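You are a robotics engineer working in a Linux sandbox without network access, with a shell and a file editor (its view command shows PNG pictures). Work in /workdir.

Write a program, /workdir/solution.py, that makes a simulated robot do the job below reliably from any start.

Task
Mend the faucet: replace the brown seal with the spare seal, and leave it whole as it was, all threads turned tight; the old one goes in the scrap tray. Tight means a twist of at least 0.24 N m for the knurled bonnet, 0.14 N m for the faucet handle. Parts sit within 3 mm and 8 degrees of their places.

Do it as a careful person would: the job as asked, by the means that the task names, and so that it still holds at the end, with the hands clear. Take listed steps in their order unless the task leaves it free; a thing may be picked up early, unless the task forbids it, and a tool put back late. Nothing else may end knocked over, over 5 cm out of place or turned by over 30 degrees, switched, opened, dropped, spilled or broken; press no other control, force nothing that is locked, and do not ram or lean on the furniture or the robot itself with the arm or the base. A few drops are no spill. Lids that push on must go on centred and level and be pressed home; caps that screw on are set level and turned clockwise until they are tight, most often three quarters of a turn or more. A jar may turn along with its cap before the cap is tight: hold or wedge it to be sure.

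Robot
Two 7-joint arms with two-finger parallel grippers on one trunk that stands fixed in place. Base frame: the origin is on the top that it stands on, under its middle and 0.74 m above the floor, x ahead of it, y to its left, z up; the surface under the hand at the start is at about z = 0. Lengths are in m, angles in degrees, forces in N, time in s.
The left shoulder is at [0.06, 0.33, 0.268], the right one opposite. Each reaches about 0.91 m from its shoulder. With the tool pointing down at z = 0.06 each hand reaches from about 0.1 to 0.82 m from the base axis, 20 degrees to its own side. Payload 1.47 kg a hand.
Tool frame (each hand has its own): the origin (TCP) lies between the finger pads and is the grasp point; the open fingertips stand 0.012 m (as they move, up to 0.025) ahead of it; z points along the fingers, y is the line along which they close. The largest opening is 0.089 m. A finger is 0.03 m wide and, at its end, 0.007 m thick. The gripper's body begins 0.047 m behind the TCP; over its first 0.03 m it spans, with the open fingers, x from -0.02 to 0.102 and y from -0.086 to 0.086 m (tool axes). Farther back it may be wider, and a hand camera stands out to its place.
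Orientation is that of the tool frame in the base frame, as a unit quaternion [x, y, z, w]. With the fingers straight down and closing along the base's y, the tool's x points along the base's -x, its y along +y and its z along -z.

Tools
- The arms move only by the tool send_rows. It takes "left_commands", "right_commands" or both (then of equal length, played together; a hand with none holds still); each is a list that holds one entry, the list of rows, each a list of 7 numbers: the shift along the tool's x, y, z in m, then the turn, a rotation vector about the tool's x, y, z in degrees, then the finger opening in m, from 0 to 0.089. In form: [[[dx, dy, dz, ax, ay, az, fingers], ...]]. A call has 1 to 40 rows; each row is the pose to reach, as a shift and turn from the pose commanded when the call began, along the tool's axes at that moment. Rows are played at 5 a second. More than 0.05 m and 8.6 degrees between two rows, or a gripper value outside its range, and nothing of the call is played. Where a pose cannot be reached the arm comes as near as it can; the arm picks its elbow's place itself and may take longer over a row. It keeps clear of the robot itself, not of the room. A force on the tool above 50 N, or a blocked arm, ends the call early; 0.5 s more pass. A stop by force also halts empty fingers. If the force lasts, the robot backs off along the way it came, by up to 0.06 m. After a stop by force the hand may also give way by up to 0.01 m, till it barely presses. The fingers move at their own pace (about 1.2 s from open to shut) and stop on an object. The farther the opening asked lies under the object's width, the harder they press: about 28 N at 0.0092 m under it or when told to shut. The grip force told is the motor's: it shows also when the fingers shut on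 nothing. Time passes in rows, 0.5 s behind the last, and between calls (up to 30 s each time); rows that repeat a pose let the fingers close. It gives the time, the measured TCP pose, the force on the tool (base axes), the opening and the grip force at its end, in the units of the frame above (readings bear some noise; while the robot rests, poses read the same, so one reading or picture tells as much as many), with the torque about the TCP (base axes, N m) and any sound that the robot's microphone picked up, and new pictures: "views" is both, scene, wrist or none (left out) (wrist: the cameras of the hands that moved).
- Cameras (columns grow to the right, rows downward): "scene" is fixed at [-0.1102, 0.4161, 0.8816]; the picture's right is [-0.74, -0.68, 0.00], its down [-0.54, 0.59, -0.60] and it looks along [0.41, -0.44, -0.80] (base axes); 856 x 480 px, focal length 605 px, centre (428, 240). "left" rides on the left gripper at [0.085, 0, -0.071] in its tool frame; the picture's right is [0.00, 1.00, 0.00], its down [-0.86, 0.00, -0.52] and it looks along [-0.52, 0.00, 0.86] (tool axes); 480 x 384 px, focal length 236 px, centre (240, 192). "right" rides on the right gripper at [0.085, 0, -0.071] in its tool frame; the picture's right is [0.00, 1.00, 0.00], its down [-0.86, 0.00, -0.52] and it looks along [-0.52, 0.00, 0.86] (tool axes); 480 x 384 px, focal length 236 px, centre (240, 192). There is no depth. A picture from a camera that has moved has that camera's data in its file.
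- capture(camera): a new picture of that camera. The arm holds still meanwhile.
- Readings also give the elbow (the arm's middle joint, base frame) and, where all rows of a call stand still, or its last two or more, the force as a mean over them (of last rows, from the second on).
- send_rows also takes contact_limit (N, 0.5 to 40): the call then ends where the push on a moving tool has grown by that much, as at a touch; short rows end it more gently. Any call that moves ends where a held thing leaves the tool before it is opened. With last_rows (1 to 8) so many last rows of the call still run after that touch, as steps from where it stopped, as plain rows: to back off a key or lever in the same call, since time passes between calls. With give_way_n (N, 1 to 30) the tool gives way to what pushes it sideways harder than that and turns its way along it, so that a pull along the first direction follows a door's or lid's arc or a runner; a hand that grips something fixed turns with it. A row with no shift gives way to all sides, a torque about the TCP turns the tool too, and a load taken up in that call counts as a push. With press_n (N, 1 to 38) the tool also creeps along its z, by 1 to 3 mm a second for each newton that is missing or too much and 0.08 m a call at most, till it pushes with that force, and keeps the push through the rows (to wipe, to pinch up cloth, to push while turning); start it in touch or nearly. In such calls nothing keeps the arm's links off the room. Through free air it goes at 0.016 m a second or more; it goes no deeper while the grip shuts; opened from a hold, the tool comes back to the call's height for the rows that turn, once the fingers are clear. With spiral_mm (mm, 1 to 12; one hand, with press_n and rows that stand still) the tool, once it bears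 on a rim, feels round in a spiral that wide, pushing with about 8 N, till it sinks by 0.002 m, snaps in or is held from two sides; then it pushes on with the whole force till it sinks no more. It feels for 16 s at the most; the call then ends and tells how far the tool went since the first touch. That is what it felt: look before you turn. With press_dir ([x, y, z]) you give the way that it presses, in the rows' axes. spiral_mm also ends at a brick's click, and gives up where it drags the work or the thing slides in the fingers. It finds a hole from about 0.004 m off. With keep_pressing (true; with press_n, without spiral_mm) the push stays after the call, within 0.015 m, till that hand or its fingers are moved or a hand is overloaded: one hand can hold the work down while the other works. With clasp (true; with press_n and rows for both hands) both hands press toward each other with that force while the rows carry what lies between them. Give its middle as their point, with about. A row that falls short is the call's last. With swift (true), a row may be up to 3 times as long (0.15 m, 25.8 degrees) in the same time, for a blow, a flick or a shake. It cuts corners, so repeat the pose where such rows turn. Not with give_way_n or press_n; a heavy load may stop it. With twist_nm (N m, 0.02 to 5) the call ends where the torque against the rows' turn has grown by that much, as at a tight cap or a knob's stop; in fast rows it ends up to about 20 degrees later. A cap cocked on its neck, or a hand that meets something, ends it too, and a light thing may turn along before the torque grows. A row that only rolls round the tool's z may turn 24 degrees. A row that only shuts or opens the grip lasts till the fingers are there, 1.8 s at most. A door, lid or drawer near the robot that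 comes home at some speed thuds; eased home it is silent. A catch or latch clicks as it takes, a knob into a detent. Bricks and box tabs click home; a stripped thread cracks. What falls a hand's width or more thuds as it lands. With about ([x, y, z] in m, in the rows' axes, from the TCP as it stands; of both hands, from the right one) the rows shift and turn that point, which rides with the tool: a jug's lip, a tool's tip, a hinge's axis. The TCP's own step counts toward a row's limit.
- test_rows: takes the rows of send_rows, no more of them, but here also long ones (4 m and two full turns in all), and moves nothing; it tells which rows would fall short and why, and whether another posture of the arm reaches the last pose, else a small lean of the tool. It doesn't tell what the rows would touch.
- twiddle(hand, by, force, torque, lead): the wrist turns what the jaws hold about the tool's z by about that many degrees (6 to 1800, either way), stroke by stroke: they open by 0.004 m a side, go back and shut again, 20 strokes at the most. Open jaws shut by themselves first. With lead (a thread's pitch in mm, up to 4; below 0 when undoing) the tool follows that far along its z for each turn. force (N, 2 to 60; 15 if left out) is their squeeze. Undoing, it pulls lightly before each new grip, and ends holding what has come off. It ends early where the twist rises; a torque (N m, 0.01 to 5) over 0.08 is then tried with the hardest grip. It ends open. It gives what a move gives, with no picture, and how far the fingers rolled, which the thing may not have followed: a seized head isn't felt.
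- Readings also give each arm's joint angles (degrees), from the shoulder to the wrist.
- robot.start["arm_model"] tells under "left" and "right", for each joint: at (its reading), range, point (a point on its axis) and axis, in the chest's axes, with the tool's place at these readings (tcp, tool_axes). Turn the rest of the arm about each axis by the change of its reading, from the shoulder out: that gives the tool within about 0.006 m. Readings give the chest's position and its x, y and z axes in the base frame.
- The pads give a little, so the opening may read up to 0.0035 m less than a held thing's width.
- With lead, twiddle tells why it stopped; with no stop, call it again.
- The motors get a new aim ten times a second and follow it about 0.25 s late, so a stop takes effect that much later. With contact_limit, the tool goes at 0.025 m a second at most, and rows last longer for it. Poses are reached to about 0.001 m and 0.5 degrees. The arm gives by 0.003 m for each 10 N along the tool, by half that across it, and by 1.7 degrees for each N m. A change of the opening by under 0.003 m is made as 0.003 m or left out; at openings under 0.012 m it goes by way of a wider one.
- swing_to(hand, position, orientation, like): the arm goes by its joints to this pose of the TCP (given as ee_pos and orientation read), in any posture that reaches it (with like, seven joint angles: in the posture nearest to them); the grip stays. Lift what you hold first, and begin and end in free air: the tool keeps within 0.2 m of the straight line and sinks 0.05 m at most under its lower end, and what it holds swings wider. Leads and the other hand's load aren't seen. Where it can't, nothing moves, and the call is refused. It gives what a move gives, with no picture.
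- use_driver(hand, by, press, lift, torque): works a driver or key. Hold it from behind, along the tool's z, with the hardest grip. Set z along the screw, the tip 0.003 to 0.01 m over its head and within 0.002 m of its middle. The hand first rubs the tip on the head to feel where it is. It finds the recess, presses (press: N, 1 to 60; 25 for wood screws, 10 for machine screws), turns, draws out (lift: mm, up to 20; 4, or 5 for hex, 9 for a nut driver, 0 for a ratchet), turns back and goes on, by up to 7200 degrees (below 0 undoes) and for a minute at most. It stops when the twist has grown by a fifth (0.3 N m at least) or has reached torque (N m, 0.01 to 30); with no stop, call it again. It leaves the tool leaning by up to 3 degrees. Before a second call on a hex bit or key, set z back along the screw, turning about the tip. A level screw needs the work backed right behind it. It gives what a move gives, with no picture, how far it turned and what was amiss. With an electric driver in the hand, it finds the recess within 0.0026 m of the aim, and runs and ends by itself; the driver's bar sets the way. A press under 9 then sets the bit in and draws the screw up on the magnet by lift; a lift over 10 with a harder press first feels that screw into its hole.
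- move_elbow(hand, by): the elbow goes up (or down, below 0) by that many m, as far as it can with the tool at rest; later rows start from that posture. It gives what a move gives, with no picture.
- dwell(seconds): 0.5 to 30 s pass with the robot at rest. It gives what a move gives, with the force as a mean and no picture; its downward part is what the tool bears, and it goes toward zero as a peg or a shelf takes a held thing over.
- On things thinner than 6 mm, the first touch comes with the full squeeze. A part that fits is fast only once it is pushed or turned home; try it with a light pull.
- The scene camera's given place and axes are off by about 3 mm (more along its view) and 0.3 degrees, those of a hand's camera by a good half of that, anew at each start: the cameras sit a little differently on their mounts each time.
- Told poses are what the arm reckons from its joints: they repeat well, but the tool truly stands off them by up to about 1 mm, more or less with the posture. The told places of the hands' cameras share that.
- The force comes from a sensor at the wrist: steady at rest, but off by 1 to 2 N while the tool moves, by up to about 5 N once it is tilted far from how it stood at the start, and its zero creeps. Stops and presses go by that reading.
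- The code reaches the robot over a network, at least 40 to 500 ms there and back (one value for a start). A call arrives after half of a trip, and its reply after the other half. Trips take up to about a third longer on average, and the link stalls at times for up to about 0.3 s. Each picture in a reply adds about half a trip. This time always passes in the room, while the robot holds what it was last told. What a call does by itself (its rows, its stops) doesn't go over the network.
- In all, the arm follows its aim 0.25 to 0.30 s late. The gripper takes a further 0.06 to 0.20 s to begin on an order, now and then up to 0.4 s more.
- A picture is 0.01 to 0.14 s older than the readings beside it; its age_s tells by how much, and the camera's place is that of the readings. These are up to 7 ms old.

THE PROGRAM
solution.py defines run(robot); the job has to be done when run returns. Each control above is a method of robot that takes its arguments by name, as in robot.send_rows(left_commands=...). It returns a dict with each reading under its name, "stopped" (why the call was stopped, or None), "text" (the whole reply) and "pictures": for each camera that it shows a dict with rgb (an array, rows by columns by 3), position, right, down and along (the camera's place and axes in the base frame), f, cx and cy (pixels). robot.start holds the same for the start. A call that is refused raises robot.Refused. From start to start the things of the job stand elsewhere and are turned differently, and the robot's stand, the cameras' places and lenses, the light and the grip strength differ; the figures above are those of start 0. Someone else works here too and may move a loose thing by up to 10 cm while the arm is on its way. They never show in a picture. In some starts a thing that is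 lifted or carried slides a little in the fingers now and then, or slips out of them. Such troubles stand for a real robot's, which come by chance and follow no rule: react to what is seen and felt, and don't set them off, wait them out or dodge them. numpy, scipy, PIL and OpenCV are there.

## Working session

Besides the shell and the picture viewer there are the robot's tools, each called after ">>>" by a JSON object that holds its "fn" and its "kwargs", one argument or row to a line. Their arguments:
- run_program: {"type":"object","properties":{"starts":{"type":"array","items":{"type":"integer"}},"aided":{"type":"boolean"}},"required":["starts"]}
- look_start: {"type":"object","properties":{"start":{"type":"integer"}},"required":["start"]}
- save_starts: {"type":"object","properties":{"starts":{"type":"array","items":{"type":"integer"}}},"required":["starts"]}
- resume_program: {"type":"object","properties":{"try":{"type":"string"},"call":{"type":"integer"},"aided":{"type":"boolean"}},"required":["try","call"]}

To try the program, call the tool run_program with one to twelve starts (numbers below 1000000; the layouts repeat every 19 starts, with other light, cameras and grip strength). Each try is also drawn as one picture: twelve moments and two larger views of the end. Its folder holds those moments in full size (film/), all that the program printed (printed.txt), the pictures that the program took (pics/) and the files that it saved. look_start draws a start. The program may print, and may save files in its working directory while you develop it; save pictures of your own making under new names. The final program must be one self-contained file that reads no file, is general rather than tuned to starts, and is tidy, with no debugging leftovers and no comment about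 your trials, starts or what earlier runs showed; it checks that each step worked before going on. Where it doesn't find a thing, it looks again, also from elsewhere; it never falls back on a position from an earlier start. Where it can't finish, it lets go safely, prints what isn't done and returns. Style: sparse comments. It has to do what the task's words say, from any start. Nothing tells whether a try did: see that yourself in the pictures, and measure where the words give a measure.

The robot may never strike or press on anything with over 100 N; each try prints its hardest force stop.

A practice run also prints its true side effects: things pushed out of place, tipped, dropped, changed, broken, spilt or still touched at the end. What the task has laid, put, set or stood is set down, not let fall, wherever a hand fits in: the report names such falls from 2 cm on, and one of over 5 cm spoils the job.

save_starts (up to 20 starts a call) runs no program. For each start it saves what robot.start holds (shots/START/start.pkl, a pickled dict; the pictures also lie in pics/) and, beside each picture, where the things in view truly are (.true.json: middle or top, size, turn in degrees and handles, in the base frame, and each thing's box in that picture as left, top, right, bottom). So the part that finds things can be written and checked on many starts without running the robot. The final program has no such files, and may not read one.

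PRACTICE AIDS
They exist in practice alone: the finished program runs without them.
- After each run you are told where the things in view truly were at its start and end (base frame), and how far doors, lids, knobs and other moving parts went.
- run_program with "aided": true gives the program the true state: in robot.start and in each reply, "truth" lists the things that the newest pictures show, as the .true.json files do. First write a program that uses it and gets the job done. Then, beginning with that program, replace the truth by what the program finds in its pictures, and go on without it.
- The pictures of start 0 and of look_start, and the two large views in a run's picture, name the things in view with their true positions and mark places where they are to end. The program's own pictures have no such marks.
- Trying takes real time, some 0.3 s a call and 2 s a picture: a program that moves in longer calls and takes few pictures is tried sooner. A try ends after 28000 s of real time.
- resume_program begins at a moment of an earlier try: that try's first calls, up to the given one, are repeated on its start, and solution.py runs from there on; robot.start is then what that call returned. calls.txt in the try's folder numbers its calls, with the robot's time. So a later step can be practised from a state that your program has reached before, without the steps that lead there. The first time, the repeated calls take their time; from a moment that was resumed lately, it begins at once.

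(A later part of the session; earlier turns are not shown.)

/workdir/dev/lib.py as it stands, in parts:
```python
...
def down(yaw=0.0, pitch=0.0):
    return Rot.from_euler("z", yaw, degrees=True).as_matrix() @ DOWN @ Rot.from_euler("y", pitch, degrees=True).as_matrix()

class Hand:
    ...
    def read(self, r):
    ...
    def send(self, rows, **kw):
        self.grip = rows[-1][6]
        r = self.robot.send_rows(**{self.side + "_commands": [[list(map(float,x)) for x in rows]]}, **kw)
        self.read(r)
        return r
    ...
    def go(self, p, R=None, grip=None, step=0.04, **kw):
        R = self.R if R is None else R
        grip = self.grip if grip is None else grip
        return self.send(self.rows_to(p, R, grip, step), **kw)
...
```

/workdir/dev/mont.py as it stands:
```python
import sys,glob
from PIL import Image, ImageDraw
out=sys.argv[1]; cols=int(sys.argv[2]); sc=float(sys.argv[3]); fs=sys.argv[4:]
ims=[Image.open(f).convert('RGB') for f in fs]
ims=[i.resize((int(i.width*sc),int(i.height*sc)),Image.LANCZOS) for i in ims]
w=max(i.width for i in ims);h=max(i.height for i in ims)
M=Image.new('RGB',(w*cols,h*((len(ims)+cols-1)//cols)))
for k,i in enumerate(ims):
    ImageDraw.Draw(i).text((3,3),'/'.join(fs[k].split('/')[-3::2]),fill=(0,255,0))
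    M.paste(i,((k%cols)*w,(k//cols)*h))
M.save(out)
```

```bash
cd /workdir; head -30 runs/004_start0/printed.txt; python3 dev/mont.py pics/a.png 3 1.2 $(ls runs/004_start0/pics/*left.png | tail -5)
```

```text
[11.5] touch 0.089 left p=[0.3603 0.4206 0.0124] yaw=-0.1 w=0.0887 gf=0.1 F=[-0.1  0.2  0.8] T=[ 0.   -0.01  0.  ] j=[67.7, -47.0, -96.0, 154.4, -73.0, 49.6, -146.6] stop=stopped in row 13 (left hand): the force on the tool changed by as much as was asked; the commanded pose now lies on the row's line, as far along as the tool got
[16.5] touch 0.06 left p=[0.3598 0.4198 0.0214] yaw=-0.1 w=0.0598 gf=0.1 F=[-0.7  0.   0.7] T=[ 0.01 -0.06  0.01] j=[66.0, -46.8, -93.3, 154.6, -70.4, 50.6, -148.0] stop=stopped in row 9 (left hand): the force on the tool changed by as much as was asked; the commanded pose now lies on the row's line, as far along as the tool got
[21.1] touch 0.045 left p=[0.3603 0.4204 0.0236] yaw=-0.0 w=0.0449 gf=0.3 F=[-0.1 -0.1  0.3] T=[ 0.04 -0.05  0.  ] j=[65.5, -46.6, -92.6, 154.7, -69.9, 50.6, -148.2] stop=stopped in row 7 (left hand): the force on the tool changed by as much as was asked; the commanded pose now lies on the row's line, as far along as the tool got
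[25.7] touch 0.035 left p=[0.3606 0.4195 0.0246] yaw=-0.0 w=0.0347 gf=0.0 F=[-0.5  0.1  1.1] T=[-0.04 -0.01  0.01] j=[65.4, -46.4, -92.3, 154.7, -69.6, 50.5, -148.2] stop=stopped in row 7 (left hand): the force on the tool changed by as much as was asked; the commanded pose now lies on the row's line, as far along as the tool got
[30.3] touch 0.023 left p=[0.3603 0.4194 0.0253] yaw=-0.0 w=0.0228 gf=0.0 F=[-0.2  0.   0.4] T=[ 0.   -0.02  0.  ] j=[65.2, -46.2, -92.1, 154.8, -69.4, 50.4, -148.4] stop=stopped in row 7 (left hand): the force on the tool changed by as much as was asked; the commanded pose now lies on the row's line, as far along as the tool got
[34.9] touch 0.01 left p=[0.3597 0.4203 0.0251] yaw=-0.0 w=0.0099 gf=0.2 F=[-0.3  0.   0.6] T=[ 0.   -0.05 -0.01] j=[64.9, -46.1, -92.1, 154.9, -69.4, 50.3, -148.6] stop=stopped in row 7 (left hand): the force on the tool changed by as much as was asked; the commanded pose now lies on the row's line, as far along as the tool got
[42.2]  left p=[0.2695 0.0437 0.171 ] yaw=-0.0 w=0.0598 gf=0.2 F=[-0.1 -0.5  0.1] T=[ 0.05 -0.02  0.01] j=[75.5, -19.4, -20.9, 145.2, -8.7, 53.3, -119.1] stop=None
time_s: 44.5
left_ee_pos: [0.2691, 0.045, 0.1709]
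left_wrist_force: [-0.5, 4.6, 1.8]
left_mean force: [-0.35, 3.13, 1.28]
left_ft_torque: [0.03, -0.01, 0.01]
left_width: 0.0303
left_gripper_force: 24.9
left_joint angles: [75.5, -19.4, -20.9, 145.1, -8.8, 53.6, -119.0]
left joints allow a turn about the tool's z of: [100.0, -310.0]
     {'name': 'spare seal', 'centre': [0.264, 0.3, 0.015], 'size': [0.023, 0.023, 0.009], 'yaw': -166.0, 'tilt': 0, 'foot_top_z': [0.01, 0.019]}
     {'name': 'knurled bonnet', 'centre': [0.27, 0.045, 0.08], 'size': [0.035, 0.035, 0.033], 'yaw': -90.0, 'tilt': 0, 'foot_top_z': [0.064, 0.097]}
     {'name': 'faucet handle', 'centre': [0.27, 0.045, 0.14], 'size': [0.031, 0.031, 0.07], 'yaw': -90.0, 'tilt': 0, 'foot_top_z': [0.105, 0.175]}
time_s: 78.6
left_ee_pos: [0.2701, 0.045, 0.1722]
left_wrist_force: [-0.1, 0.1, 0.0]
left_mean force: [-0.07, 0.08, -0.01]
left_ft_torque: [-0.01, -0.01, 0.0]
left_width: 0.0452
left_gripper_force: 0.1
left_joint angles: [40.0, -18.9, 13.2, 145.3, 5.2, 53.1, 49.2]
fingers rolled: -360.0
strokes: 4
     {'name': 'spare seal', 'centre': [0.264, 0.3, 0.015], 'size': [0.023, 0.023, 0.009], 'yaw': -166.0, 'tilt': 0, 'foot_top_z': [0.01, 0.019]}
```

View /workdir/pics/a.png

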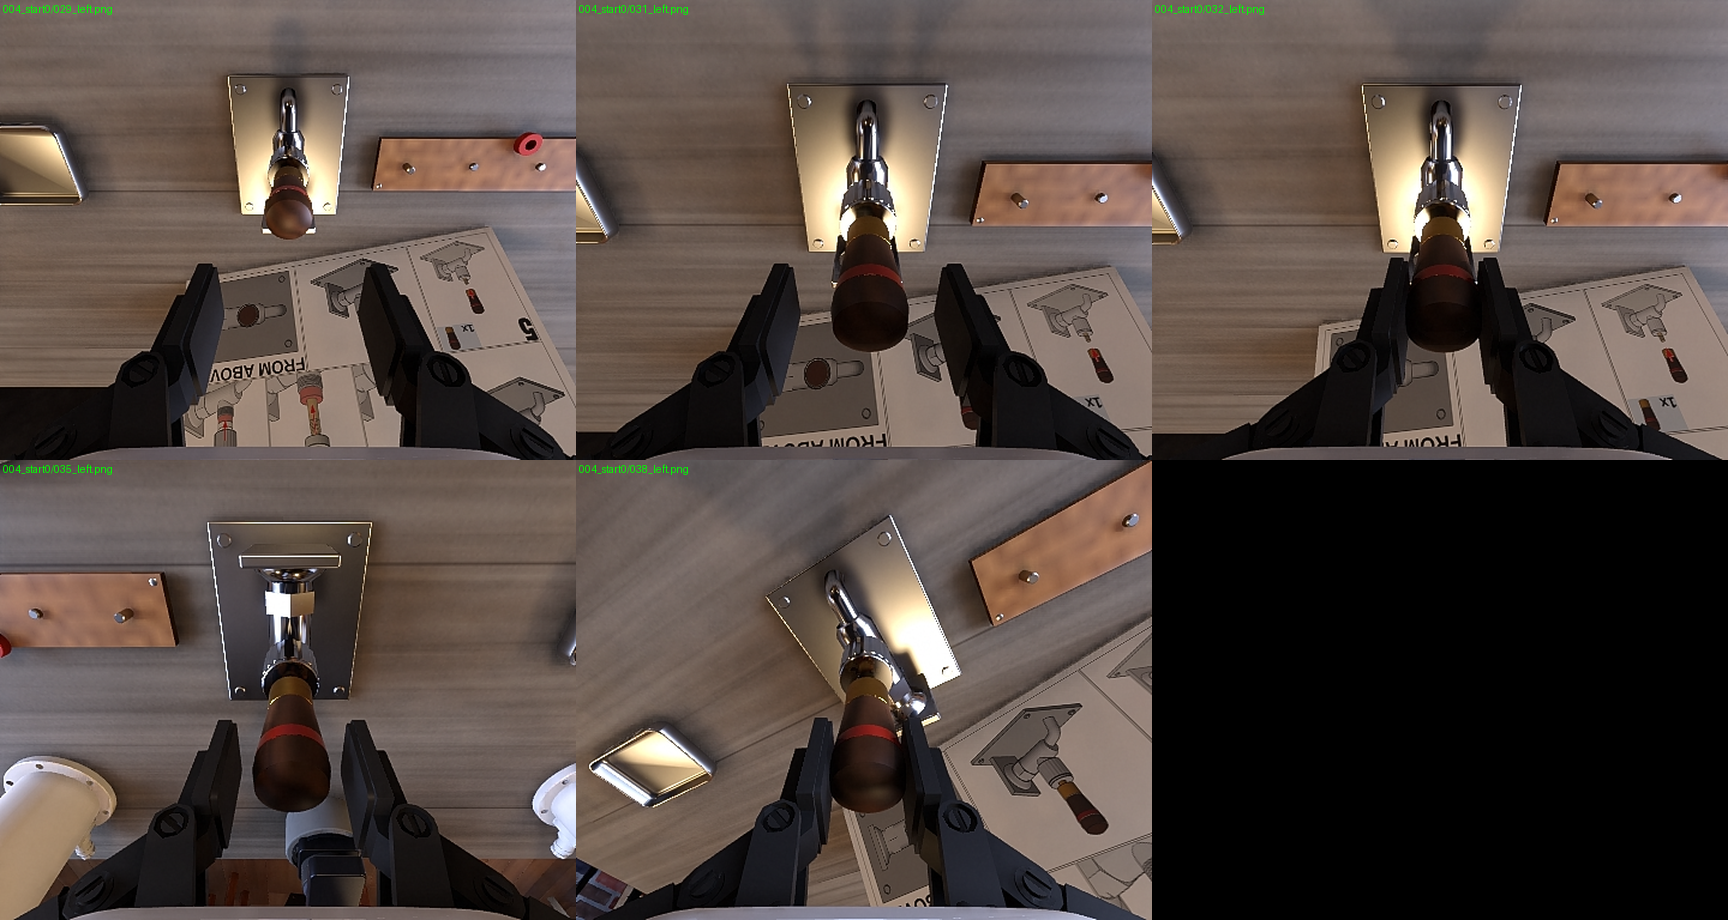

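```bash
cd /workdir; cat > dev/vis.py <<'E'
import json, numpy as np, cv2
from PIL import Image
def load(path):
    path=path.replace('.png','')
    c=json.load(open(path+'.json'))
    c={k:(np.array(v) if isinstance(v,list) else v) for k,v in c.items()}
    c['rgb']=np.array(Image.open(path+'.png').convert('RGB'))
    return c
def proj(c,P):
    d=np.asarray(P,float)-c['position']
    z=d@c['along']
    return np.stack([c['cx']+c['f']*(d@c['right'])/z, c['cy']+c['f']*(d@c['down'])/z],-1)
def ortho(c,cx,cy,w,h,z,res):
    xs=cx+h/2-np.arange(int(h/res))*res; ys=cy+w/2-np.arange(int(w/res))*res
    X,Y=np.meshgrid(xs,ys,indexing='ij')
    uv=proj(c,np.stack([X,Y,np.full_like(X,z)],-1)).astype(np.float32)
    return cv2.remap(c['rgb'],uv[...,0]-.5,uv[...,1]-.5,cv2.INTER_CUBIC),xs,ys
E
python3 - <<'E'
import sys; sys.path.insert(0,'dev')
from vis import *
out=[]
for f in ['003_start0/pics/002_left','003_start0/pics/006_left','003_start0/pics/009_left','004_start0/pics/031_left']:
    c=load('runs/'+f)
    im,xs,ys=ortho(c,0.28,0.2,0.44,0.1,0.01,0.00025)
    for i,x in enumerate(xs):
        if abs(x*100-round(x*100))<0.01: im[i,::8]=(0,255,0); cv2.putText(im,f'{x:.2f}',(0,i),0,0.35,(255,255,0))
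    for j,y in enumerate(ys):
        if abs(y*100-round(y*100))<0.01: im[::8,j]=(0,255,0); cv2.putText(im,f'{y:.2f}',(j-12,12),0,0.35,(255,255,0))
    out.append(im)
Image.fromarray(np.vstack(out)).save('pics/a.png')
E
```

```text
(no output)
```

View /workdir/pics/a.png

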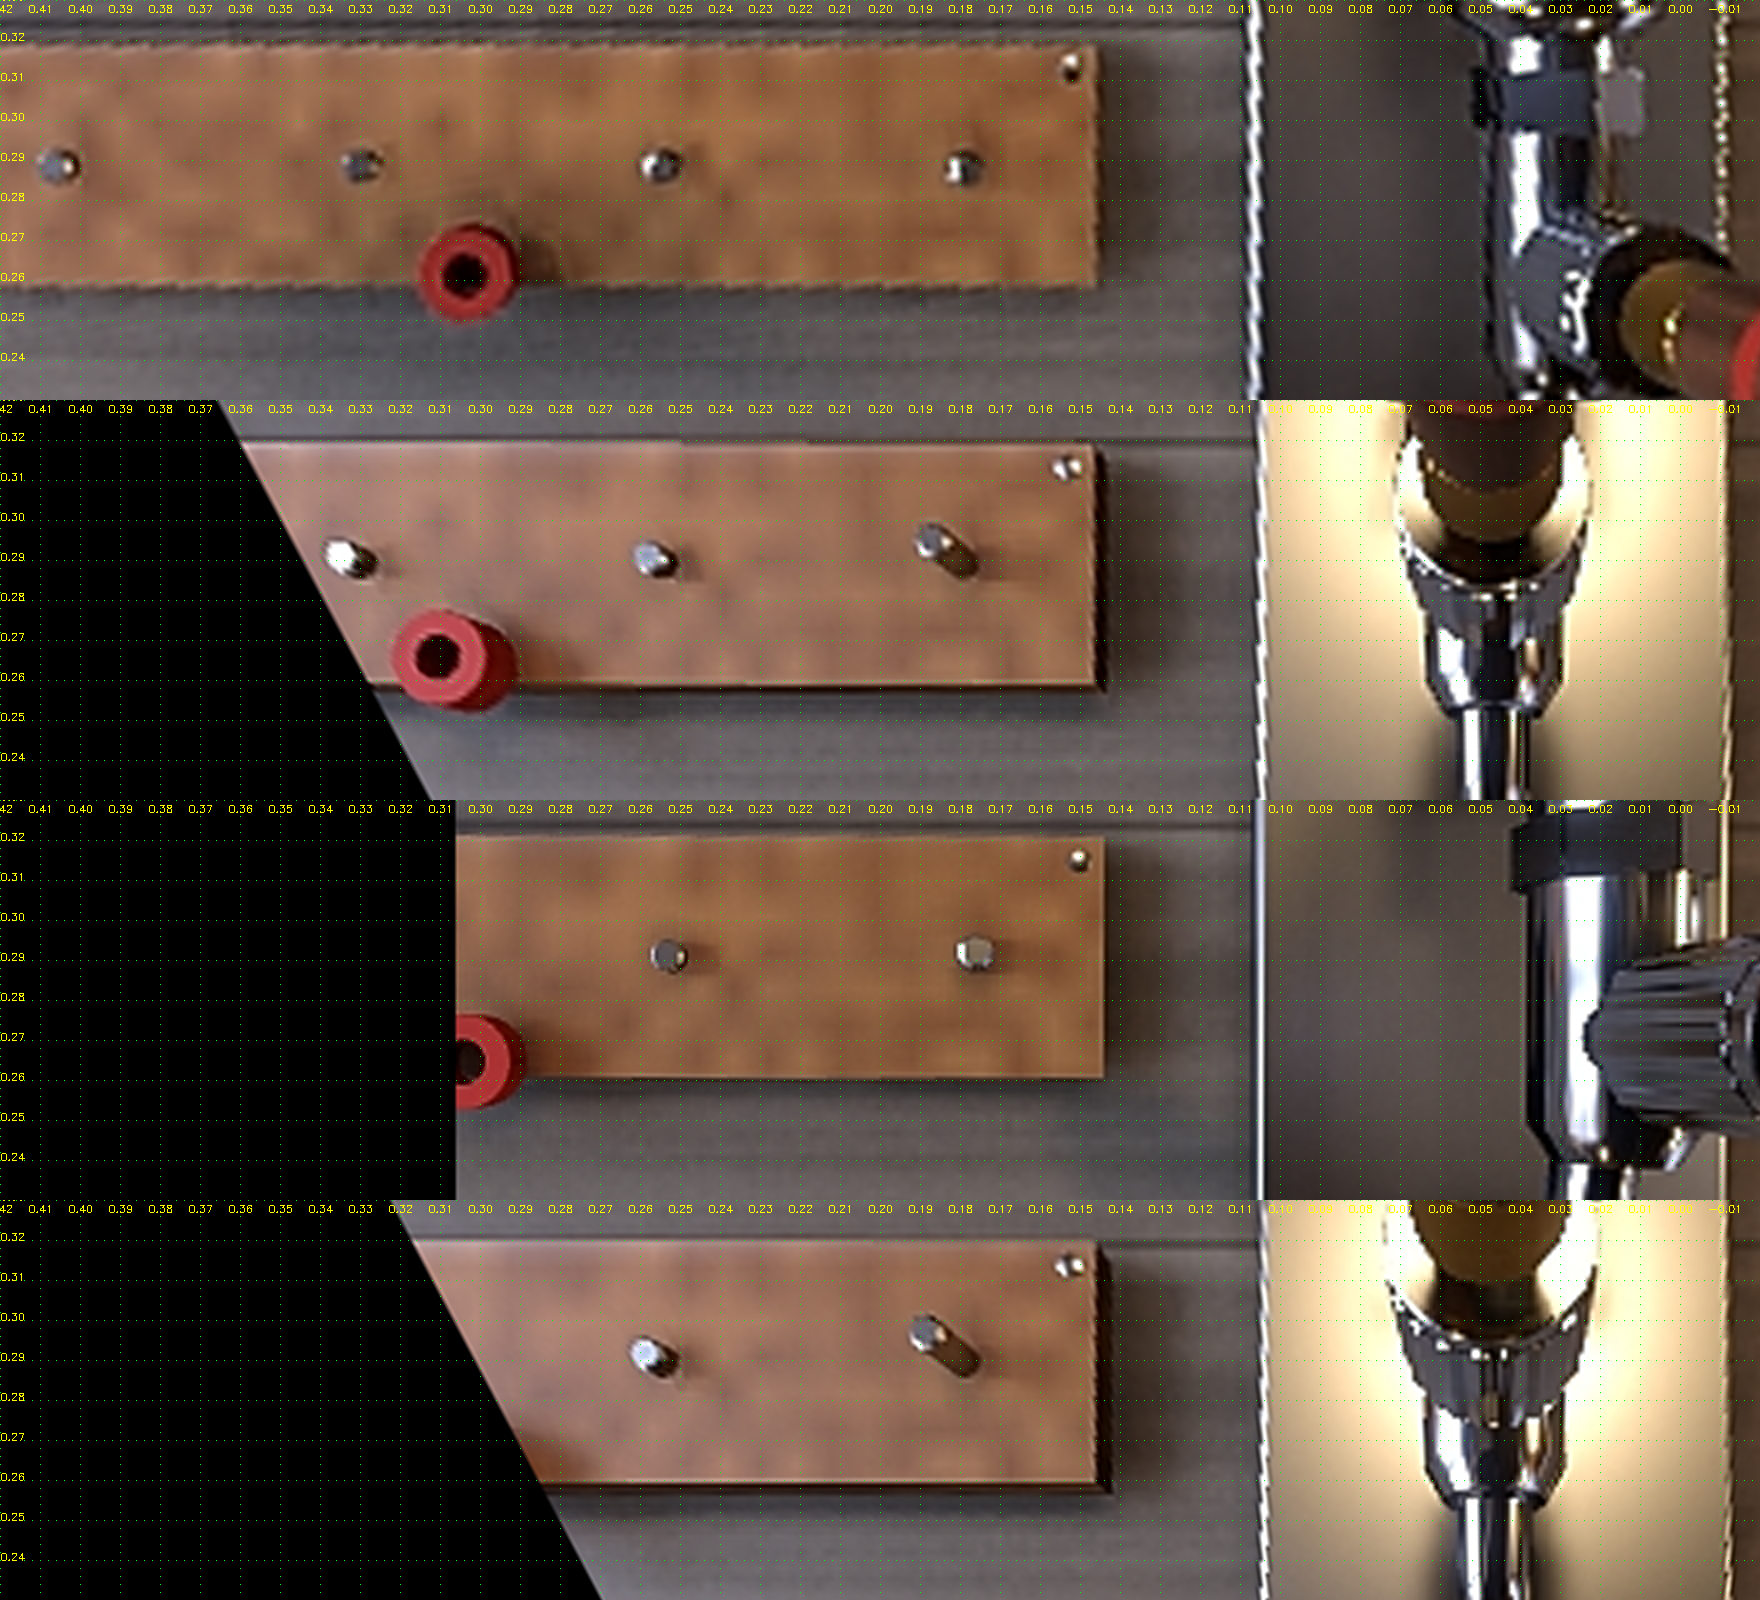

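```bash
cd /workdir; cat >> dev/lib.py <<'E'

def show(r, side="left"):
    o = "right" if side=="left" else "left"
    print(" | ".join(l for l in r["text"].split("\n") if not l.startswith((o,"chest",side+"_elbow",side+"_orient"))))
    for t in r.get("truth") or []:
        if t["name"] not in ("scrap","faucet leaflet","scrap tray"): print("    ",t["name"],t["centre"],t["size"],t["yaw"],t["tilt"],t["foot_top_z"])

def settle(H,p,R=None,n=2,**kw):
    R = H.R if R is None else R
    r=H.go(p,R,**kw)
    return r
E
cat dev/lib.py > solution.py; cat >> solution.py <<'E'

def run(robot):
    L = Hand(robot, "left"); L.grip=0.015; show(robot.start)
    r=L.send([[0,0,-0.004*k,0,0,0,0.015] for k in range(1,11)], views="wrist"); show(r)
    r=L.go([0.27,0.045,0.25], views="wrist"); show(r)
    r=L.go([0.29,0.1775,0.25], views="wrist"); show(r)
    r=L.read(robot.swing_to(hand="left",position=[0.29,0.1775,0.25],orientation=[0,1,0,0],like=[70,-20,-20,140,-10,60,-120])); show(r)
    r=L.go([0.29,0.1775,0.105], down(), views="wrist"); show(r)
    r=L.go([0.29,0.1775,0.105], down()); show(r)
    r=L.go([0.29,0.1775,0.06], step=0.002, contact_limit=4, views="wrist"); show(r)
E
cat runs/004_start0/calls.txt | tail -3
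```

```text
27 78.6 s capture
28 145.5 s twiddle
29 145.6 s capture
```

>>> {"fn": "resume_program", "kwargs": {
  "try": "004_start0",
  "call": 28,
  "aided": true
}}

```text
start 0: the program ran to its end; ended at 163 s after 7 calls; force stops 0; side effects: bt handle is still touched; picture: runs/005_start0/film.png
truly, at the start (base frame, m): spare seal middle [0.264, 0.3, 0.015], turned -166.0 degrees; knurled bonnet middle [0.27, 0.045, 0.08], turned -90.0 degrees; faucet handle middle [0.27, 0.045, 0.14], turned -90.0 degrees; scrap top [0.29, -0.255, 0.004], turned -90.0 degrees; faucet leaflet middle [0.512, 0.123, 0.133], turned -77.0 degrees; scrap tray middle [0.29, -0.255, 0.01], turned -90.0 degrees
truly, at the end (base frame, m): spare seal middle [0.264, 0.3, 0.015], turned -166.0 degrees; knurled bonnet middle [0.27, 0.045, 0.08], turned -90.0 degrees; faucet handle middle [0.29, 0.178, 0.045], turned 99.0 degrees; scrap top [0.29, -0.255, 0.004], turned -90.0 degrees; faucet leaflet middle [0.512, 0.123, 0.133], turned -77.0 degrees; scrap tray middle [0.29, -0.255, 0.01], turned -90.0 degrees
onnet [0.27, 0.045, 0.08] [0.035, 0.035, 0.033] -90.0 0 [0.064, 0.097]
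     faucet handle [0.29, 0.177, 0.218] [0.031, 0.031, 0.07] 61.0 0 [0.183, 0.253]
time_s: 157.2 | left_ee_pos: [0.2897, 0.177, 0.2504] | left_wrist_force: [-0.1, 0.4, -0.6] | left_ft_torque: [-0.05, -0.01, 0.0] | left_width: 0.0303 | left_gripper_force: 27.6 | left_joint angles: [50.1, -41.4, -13.2, 147.4, -9.0, 73.6, -137.2]
     spare seal [0.264, 0.3, 0.015] [0.023, 0.023, 0.009] -166.0 0 [0.01, 0.019]
     knurled bonnet [0.27, 0.045, 0.08] [0.035, 0.035, 0.033] -90.0 0 [0.064, 0.097]
     faucet handle [0.291, 0.177, 0.219] [0.031, 0.031, 0.07] 91.0 0 [0.184, 0.254]
time_s: 158.7 | left_ee_pos: [0.2906, 0.1779, 0.1051] | left_wrist_force: [-0.1, 0.3, -0.7] | left_ft_torque: [-0.04, -0.01, -0.01] | left_width: 0.0303 | left_gripper_force: 27.7 | left_joint angles: [49.4, -28.5, -18.0, 164.7, -12.3, 43.3, -137.4] | left joints allow a turn about the tool's z of: [80.0, -360.0]
     spare seal [0.264, 0.3, 0.015] [0.023, 0.023, 0.009] -166.0 0 [0.01, 0.019]
     knurled bonnet [0.27, 0.045, 0.08] [0.035, 0.035, 0.033] -90.0 0 [0.064, 0.097]
     faucet handle [0.292, 0.178, 0.074] [0.031, 0.031, 0.07] 95.0 1 [0.039, 0.109]
time_s: 159.5 | left_ee_pos: [0.2903, 0.1763, 0.1048] | left_wrist_force: [0.0, 0.7, -0.7] | left_ft_torque: [-0.09, 0.01, 0.0] | left_width: 0.0303 | left_gripper_force: 27.7 | left_joint angles: [49.7, -28.3, -18.0, 164.6, -12.3, 43.1, -137.6] | left joints allow a turn about the tool's z of: [80.0, -360.0]
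     spare seal [0.264, 0.3, 0.015] [0.023, 0.023, 0.009] -166.0 0 [0.01, 0.019]
     knurled bonnet [0.27, 0.045, 0.08] [0.035, 0.035, 0.033] -90.0 0 [0.064, 0.097]
     faucet handle [0.291, 0.177, 0.074] [0.031, 0.031, 0.07] 94.0 1 [0.038, 0.109]
time_s: 162.9 | left_ee_pos: [0.2905, 0.1775, 0.0819] | left_wrist_force: [0.1, 0.2, 0.7] | left_ft_torque: [-0.07, -0.03, -0.01] | left_width: 0.0303 | left_gripper_force: 28.0 | left_joint angles: [49.8, -23.9, -19.0, 166.2, -12.5, 37.1, -138.0] | left joints allow a turn about the tool's z of: [70.0, -360.0] | stopped in row 14 (left hand): the force on the tool changed by as much as was asked; the commanded pose now lies on the row's line, as far along as the tool got
     spare seal [0.264, 0.3, 0.015] [0.023, 0.023, 0.009] -166.0 0 [0.01, 0.019]
     knurled bonnet [0.27, 0.045, 0.08] [0.035, 0.035, 0.033] -90.0 0 [0.064, 0.097]
     faucet handle [0.29, 0.178, 0.045] [0.031, 0.031, 0.07] 99.0 1 [0.01, 0.08]
```

```bash
cd /workdir; head -12 runs/005_start0/printed.txt | cut -c1-250; python3 dev/mont.py pics/a.png 3 1.2 $(ls runs/005_start0/pics/*left.png | tail -5) 
```

```text
time_s: 145.5 | left_ee_pos: [0.27, 0.0458, 0.1809] | left_wrist_force: [-0.1, 0.2, -1.1] | left_ft_torque: [-0.02, -0.02, -0.01] | left_width: 0.0303 | left_gripper_force: 28.4 | left_joint angles: [-13.3, -40.0, 59.7, 141.8, 37.7, 66.8, 172.4] | fi
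     spare seal [0.264, 0.3, 0.015] [0.023, 0.023, 0.009] -166.0 0 [0.01, 0.019]
     knurled bonnet [0.27, 0.045, 0.08] [0.035, 0.035, 0.033] -90.0 0 [0.064, 0.097]
     faucet handle [0.27, 0.045, 0.15] [0.031, 0.031, 0.07] 61.0 0 [0.115, 0.185]
time_s: 148.3 | left_ee_pos: [0.2702, 0.046, 0.221] | left_wrist_force: [-0.2, 0.4, -1.0] | left_ft_torque: [-0.05, -0.01, -0.02] | left_width: 0.0303 | left_gripper_force: 27.8 | left_joint angles: [-18.0, -47.3, 57.7, 136.8, 39.9, 77.5, 168.5] | le
     spare seal [0.264, 0.3, 0.015] [0.023, 0.023, 0.009] -166.0 0 [0.01, 0.019]
     knurled bonnet [0.27, 0.045, 0.08] [0.035, 0.035, 0.033] -90.0 0 [0.064, 0.097]
     faucet handle [0.271, 0.046, 0.19] [0.031, 0.031, 0.07] 61.0 0 [0.155, 0.225]
time_s: 149.3 | left_ee_pos: [0.2696, 0.0452, 0.2504] | left_wrist_force: [0.0, 0.3, -1.0] | left_ft_torque: [-0.05, 0.02, -0.01] | left_width: 0.0303 | left_gripper_force: 27.5 | left_joint angles: [-19.3, -48.9, 55.2, 132.9, 38.9, 82.9, 168.2] | le
     spare seal [0.264, 0.3, 0.015] [0.023, 0.023, 0.009] -166.0 0 [0.01, 0.019]
     knurled bonnet [0.27, 0.045, 0.08] [0.035, 0.035, 0.033] -90.0 0 [0.064, 0.097]
     faucet handle [0.27, 0.045, 0.219] [0.031, 0.031, 0.07] 61.0 0 [0.184, 0.254]
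```

View /workdir/pics/a.png

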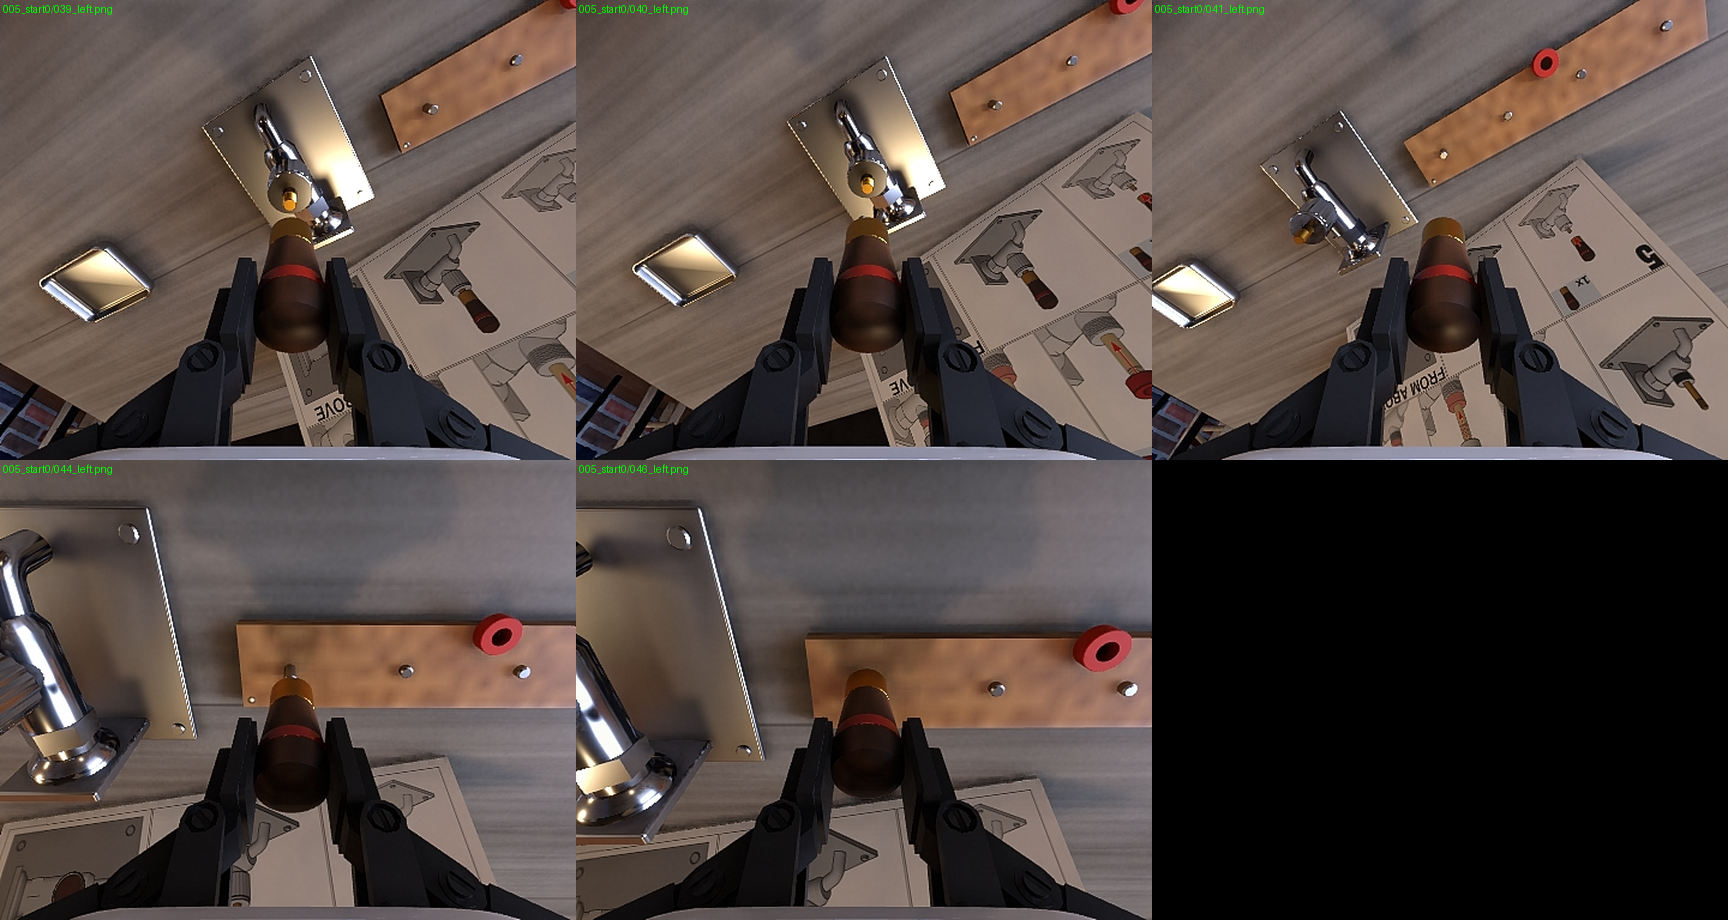

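```bash
cd /workdir; cat runs/005_start0/calls.txt | tail -3; cat dev/lib.py > solution.py; cat >> solution.py <<'E'

def run(robot):
    L = Hand(robot, "left"); L.grip=0.015
    r=L.send([[0,0,0,0,0,0,0.05]]); 
    r=L.go([0.29,0.1775,0.17]); show(r)
    r=L.go([0.27,0.045,0.17],grip=0.055, views="wrist")
    r=L.go([0.27,0.045,0.098], views="wrist"); show(r)
    r=L.read(robot.twiddle(hand="left", by=-1800, force=40, lead=-2.0)); show(r)
    r=robot.capture(camera="left"); show(r); L.grip=0.02
    r=L.send([[0,0,-0.004*k,0,0,0,0.02] for k in range(1,16)], views="wrist"); show(r)
    r=L.go([0.27,0.045,0.19], views="wrist"); show(r)
    r=L.read(robot.swing_to(hand="left",position=[0.27,0.045,0.19],orientation=[0,1,0,0],like=[70,-20,-20,140,-10,60,-120])); show(r)
    r=robot.capture(camera="left")
    r=L.go([0.29,0.2525,0.19], views="wrist"); show(r)
    r=L.go([0.29,0.2525,0.07], down(), views="wrist"); show(r)
    r=L.go([0.29,0.2525,0.03], step=0.002, contact_limit=4, views="wrist"); show(r)
E
```

```text
33 158.7 s send_rows
34 159.5 s send_rows
35 162.9 s send_rows
```

>>> {"fn": "resume_program", "kwargs": {
  "try": "005_start0",
  "call": 35,
  "aided": true
}}

```text
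start 0: the program ran to its end; ended at 261 s after 13 calls; force stops 0; side effects: bt handle is still touched; picture: runs/006_start0/film.png
truly, at the start (base frame, m): spare seal middle [0.264, 0.3, 0.015], turned -166.0 degrees; knurled bonnet middle [0.27, 0.045, 0.08], turned -90.0 degrees; faucet handle middle [0.27, 0.045, 0.14], turned -90.0 degrees; scrap top [0.29, -0.255, 0.004], turned -90.0 degrees; faucet leaflet middle [0.512, 0.123, 0.133], turned -77.0 degrees; scrap tray middle [0.29, -0.255, 0.01], turned -90.0 degrees
truly, at the end (base frame, m): spare seal middle [0.264, 0.3, 0.015], turned -166.0 degrees; knurled bonnet middle [0.27, 0.045, 0.085], turned -160.0 degrees; faucet handle middle [0.291, 0.178, 0.045], turned 91.0 degrees; scrap top [0.29, -0.255, 0.004], turned -90.0 degrees; faucet leaflet middle [0.512, 0.123, 0.133], turned -77.0 degrees; scrap tray middle [0.29, -0.255, 0.01], turned -90.0 degrees
7, 150.4] | left joints allow a turn about the tool's z of: [360.0, -60.0]
     knurled bonnet [0.27, 0.045, 0.085] [0.035, 0.035, 0.033] -160.0 0 [0.068, 0.101]
     faucet handle [0.291, 0.178, 0.045] [0.031, 0.031, 0.07] 91.0 0 [0.01, 0.08]
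time_s: 252.6 | left_ee_pos: [0.2699, 0.0448, 0.1899] | left_wrist_force: [0.0, 0.1, 0.1] | left_ft_torque: [-0.01, 0.0, 0.0] | left_width: 0.0204 | left_gripper_force: 0.0 | left_joint angles: [69.5, -20.7, -15.1, 143.5, -6.2, 56.6, -121.1]
     knurled bonnet [0.27, 0.045, 0.085] [0.035, 0.035, 0.033] -160.0 0 [0.068, 0.101]
     faucet handle [0.291, 0.178, 0.045] [0.031, 0.031, 0.07] 91.0 0 [0.01, 0.08]
time_s: 254.5 | left_ee_pos: [0.2906, 0.2529, 0.1911] | left_wrist_force: [0.3, 0.0, 0.1] | left_ft_torque: [0.0, 0.05, -0.01] | left_width: 0.0204 | left_gripper_force: 0.0 | left_joint angles: [50.6, -52.9, -28.5, 159.8, -23.6, 70.9, -139.4] | left joints allow a turn about the tool's z of: [80.0, -360.0]
     spare seal [0.264, 0.3, 0.015] [0.023, 0.023, 0.009] -166.0 0 [0.01, 0.019]
     knurled bonnet [0.27, 0.045, 0.085] [0.035, 0.035, 0.033] -160.0 0 [0.068, 0.101]
     faucet handle [0.291, 0.178, 0.045] [0.031, 0.031, 0.07] 91.0 0 [0.01, 0.08]
time_s: 255.9 | left_ee_pos: [0.2896, 0.2525, 0.0702] | left_wrist_force: [-0.1, 0.1, 0.2] | left_ft_torque: [-0.02, -0.02, -0.01] | left_width: 0.0204 | left_gripper_force: 0.0 | left_joint angles: [49.4, -34.5, -39.5, 171.8, -33.2, 41.2, -138.4] | left joints allow a turn about the tool's z of: [60.0, -360.0]
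     spare seal [0.264, 0.3, 0.015] [0.023, 0.023, 0.009] -166.0 0 [0.01, 0.019]
     knurled bonnet [0.27, 0.045, 0.085] [0.035, 0.035, 0.033] -160.0 0 [0.068, 0.101]
     faucet handle [0.291, 0.178, 0.045] [0.031, 0.031, 0.07] 91.0 0 [0.01, 0.08]
time_s: 260.6 | left_ee_pos: [0.2907, 0.2525, 0.0353] | left_wrist_force: [-0.2, 0.5, 0.7] | left_ft_torque: [-0.07, 0.0, 0.0] | left_width: 0.0204 | left_gripper_force: 0.1 | left_joint angles: [51.5, -22.8, -43.6, 172.9, -34.4, 28.4, -138.6] | left joints allow a turn about the tool's z of: [60.0, -360.0] | stopped in row 20 (left hand): the force on the tool changed by as much as was asked; the commanded pose now lies on the row's line, as far along as the tool got
     spare seal [0.264, 0.3, 0.015] [0.023, 0.023, 0.009] -166.0 0 [0.01, 0.019]
     knurled bonnet [0.27, 0.045, 0.085] [0.035, 0.035, 0.033] -160.0 0 [0.068, 0.101]
     faucet handle [0.291, 0.178, 0.045] [0.031, 0.031, 0.07] 91.0 0 [0.01, 0.08]
```

```bash
cd /workdir; cat runs/006_start0/calls.txt | tail -14; head -24 runs/006_start0/printed.txt | cut -c1-600; ls runs/006_start0/pics; python3 dev/mont.py pics/a.png 3 1.2 $(ls runs/006_start0/pics/*left.png | tail -9 | head -6) 
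```

```text
35 163.5 s send_rows
36 164.8 s send_rows
37 166.2 s send_rows
38 168.4 s send_rows
39 170.3 s send_rows
40 242.9 s twiddle
41 243.0 s capture
42 245.4 s send_rows
43 246.4 s send_rows
44 252.6 s swing_to
45 252.6 s capture
46 254.5 s send_rows
47 255.9 s send_rows
48 260.6 s send_rows
time_s: 166.2 | left_ee_pos: [0.289, 0.1778, 0.1702] | left_wrist_force: [-0.1, 0.4, 0.1] | left_ft_torque: [-0.06, -0.02, -0.01] | left_width: 0.05 | left_gripper_force: 0.1 | left_joint angles: [49.6, -37.8, -15.6, 158.6, -11.1, 58.5, -137.4] | left joints allow a turn about the tool's z of: [90.0, -360.0]
     spare seal [0.264, 0.3, 0.015] [0.023, 0.023, 0.009] -166.0 0 [0.01, 0.019]
     knurled bonnet [0.27, 0.045, 0.08] [0.035, 0.035, 0.033] -90.0 0 [0.064, 0.097]
     faucet handle [0.291, 0.178, 0.045] [0.031, 0.031, 0.07] 91.0 0 [0.01, 0.08]
time_s: 170.3 | left_ee_pos: [0.2693, 0.0438, 0.0979] | left_wrist_force: [0.0, 0.1, 0.0] | left_ft_torque: [-0.01, 0.01, 0.01] | left_width: 0.0551 | left_gripper_force: 0.0 | left_joint angles: [59.6, -9.3, -5.9, 151.0, -1.8, 38.0, -125.0] | left joints allow a turn about the tool's z of: [50.0, -310.0]
     knurled bonnet [0.27, 0.045, 0.08] [0.035, 0.035, 0.033] -90.0 0 [0.064, 0.097]
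     faucet handle [0.291, 0.178, 0.045] [0.031, 0.031, 0.07] 91.0 0 [0.01, 0.08]
time_s: 242.9 | left_ee_pos: [0.27, 0.0452, 0.1024] | left_wrist_force: [0.0, 0.1, 0.0] | left_mean force: [-0.22, 0.17, 0.11] | left_ft_torque: [-0.02, 0.0, 0.0] | left_width: 0.0524 | left_gripper_force: 0.0 | left_joint angles: [16.5, -12.0, 37.7, 150.1, 11.9, 40.5, 153.9] | fingers rolled: -1010.0 | strokes: 6
     knurled bonnet [0.27, 0.045, 0.085] [0.035, 0.035, 0.033] -160.0 0 [0.068, 0.101]
     faucet handle [0.291, 0.178, 0.045] [0.031, 0.031, 0.07] 91.0 0 [0.01, 0.08]
taken
     knurled bonnet [0.27, 0.045, 0.085] [0.035, 0.035, 0.033] -160.0 0 [0.068, 0.101]
     faucet handle [0.291, 0.178, 0.045] [0.031, 0.031, 0.07] 91.0 0 [0.01, 0.08]
time_s: 245.4 | left_ee_pos: [0.27, 0.0452, 0.1418] | left_wrist_force: [-0.3, 0.5, 0.1] | left_ft_torque: [-0.08, -0.04, -0.01] | left_width: 0.0204 | left_gripper_force: 0.0 | left_joint angles: [17.6, -18.2, 35.6, 147.3, 14.3, 48.9, 151.7] | left joints allow a turn about the tool's z of: [340.0, -60.0] | stopped in row 10 (left hand): the held thing left the tool; the commanded pose is now the measured one
     knurled bonnet [0.27, 0.045, 0.085] [0.035, 0.035, 0.033] -160.0 0 [0.068, 0.101]
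     faucet handle [0.291, 0.178, 0.045] [0.031, 0.031, 0.07] 91.0 0 [0.01, 0.08]
time_s: 246.4 | left_ee_pos: [0.2696, 0.0451, 0.1906] | left_wrist_force: [-0.2, 0.3, 0.0] | left_ft_torque: [-0.03, -0.03, -0.01] | left_width: 0.0204 | left_gripper_force: 0.0 | left_joint angles: [18.2, -23.6, 33.1, 142.7, 15.2, 58.7, 150.4] | left joints allow a turn about the tool's z of: [360.0, -60.0]
     knurled bonnet [0.27, 0.045, 0.085] [0.035, 0.035, 0.033] -160.0 0 [0.068, 0.101]
     faucet handle [0.291, 0.178, 0.045] [0.031, 0.031, 0.07] 91.0 0 [0.01, 0.08]
time_s: 252.6 | left_ee_pos: [0.2699, 0.0448, 0.1899] | left_wrist_force: [0.0, 0.1, 0.1] | left_ft_torque: [-0.01, 0.0, 0.0] | left_width: 0.0204 | left_gripper_force: 0.0 | left_joint angles: [69.5, -20.7, -15.1, 143.5, -6.2, 56.6, -121.1]
     knurled bonnet [0.27, 0.045, 0.085] [0.035, 0.035, 0.033] -160.0 0 [0.068, 0.101]
     faucet handle [0.291, 0.178, 0.045] [0.031, 0.031, 0.07] 91.0 0 [0.01, 0.08]
time_s: 254.5 | left_ee_pos: [0.2906, 0.2529, 0.1911] | left_wrist_force: [0.3, 0.0, 0.1] | left_ft_torque: [0.0, 0.05, -0.01] | left_width: 0.0204 | left_gripper_force: 0.0 | left_joint angles: [50.6, -52.9, -28.5, 159.8, -23.6, 70.9, -139.4] | left joints allow a turn about the tool's z of: [80.0, -360.0]
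     spare seal [0.264, 0.3, 0.015] [0.023, 0.023, 0.009] -166.0 0 [0.01, 0.019]
048_left.json
048_left.png
052_left.json
052_left.png
053_left.json
053_left.png
056_left.json
056_left.png
057_left.json
057_left.png
058_left.json
058_left.png
060_left.json
060_left.png
061_left.json
061_left.png
062_left.json
062_left.png
064_left.json
064_left.png
```

View /workdir/pics/a.png

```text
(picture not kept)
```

```bash
cd /workdir; cat dev/lib.py > solution.py; cat >> solution.py <<'E'

def run(robot):
    L = Hand(robot, "left")
    for k in range(3):
        r=L.read(robot.twiddle(hand="left", by=-1800, force=40, lead=-1.6)); show(r)
        if "come off" in r["text"]: break
    r=robot.capture(camera="left"); L.grip=0.02
    r=L.send([[0,0,-0.004*k,0,0,0,0.02] for k in range(1,16)], views="wrist"); show(r)
    r=L.go([0.27,0.045,0.19], views="wrist"); show(r)
    r=L.read(robot.swing_to(hand="left",position=[0.27,0.045,0.19],orientation=[0,1,0,0],like=[70,-20,-20,140,-10,60,-120])); show(r)
    r=robot.capture(camera="left")
    r=L.go([0.29,0.4025,0.19], views="wrist"); show(r)
    r=L.go([0.29,0.4025,0.07], down(), views="wrist"); show(r)
    r=L.go([0.29,0.4025,0.03], step=0.002, contact_limit=4, views="wrist"); show(r)
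    r=L.send([[0,0,0,0,0,0,0.05]]); 
    r=L.go([0.29,0.4025,0.17], views="wrist"); show(r)
    r=L.go([0.27,0.045,0.17],grip=0.055, views="both")
    r=L.go([0.27,0.045,0.12], views="wrist"); show(r)
    r=L.go([0.235,0.045,0.12], down(0,-20), views="wrist"); show(r)
E
```

```text
(no output)
```

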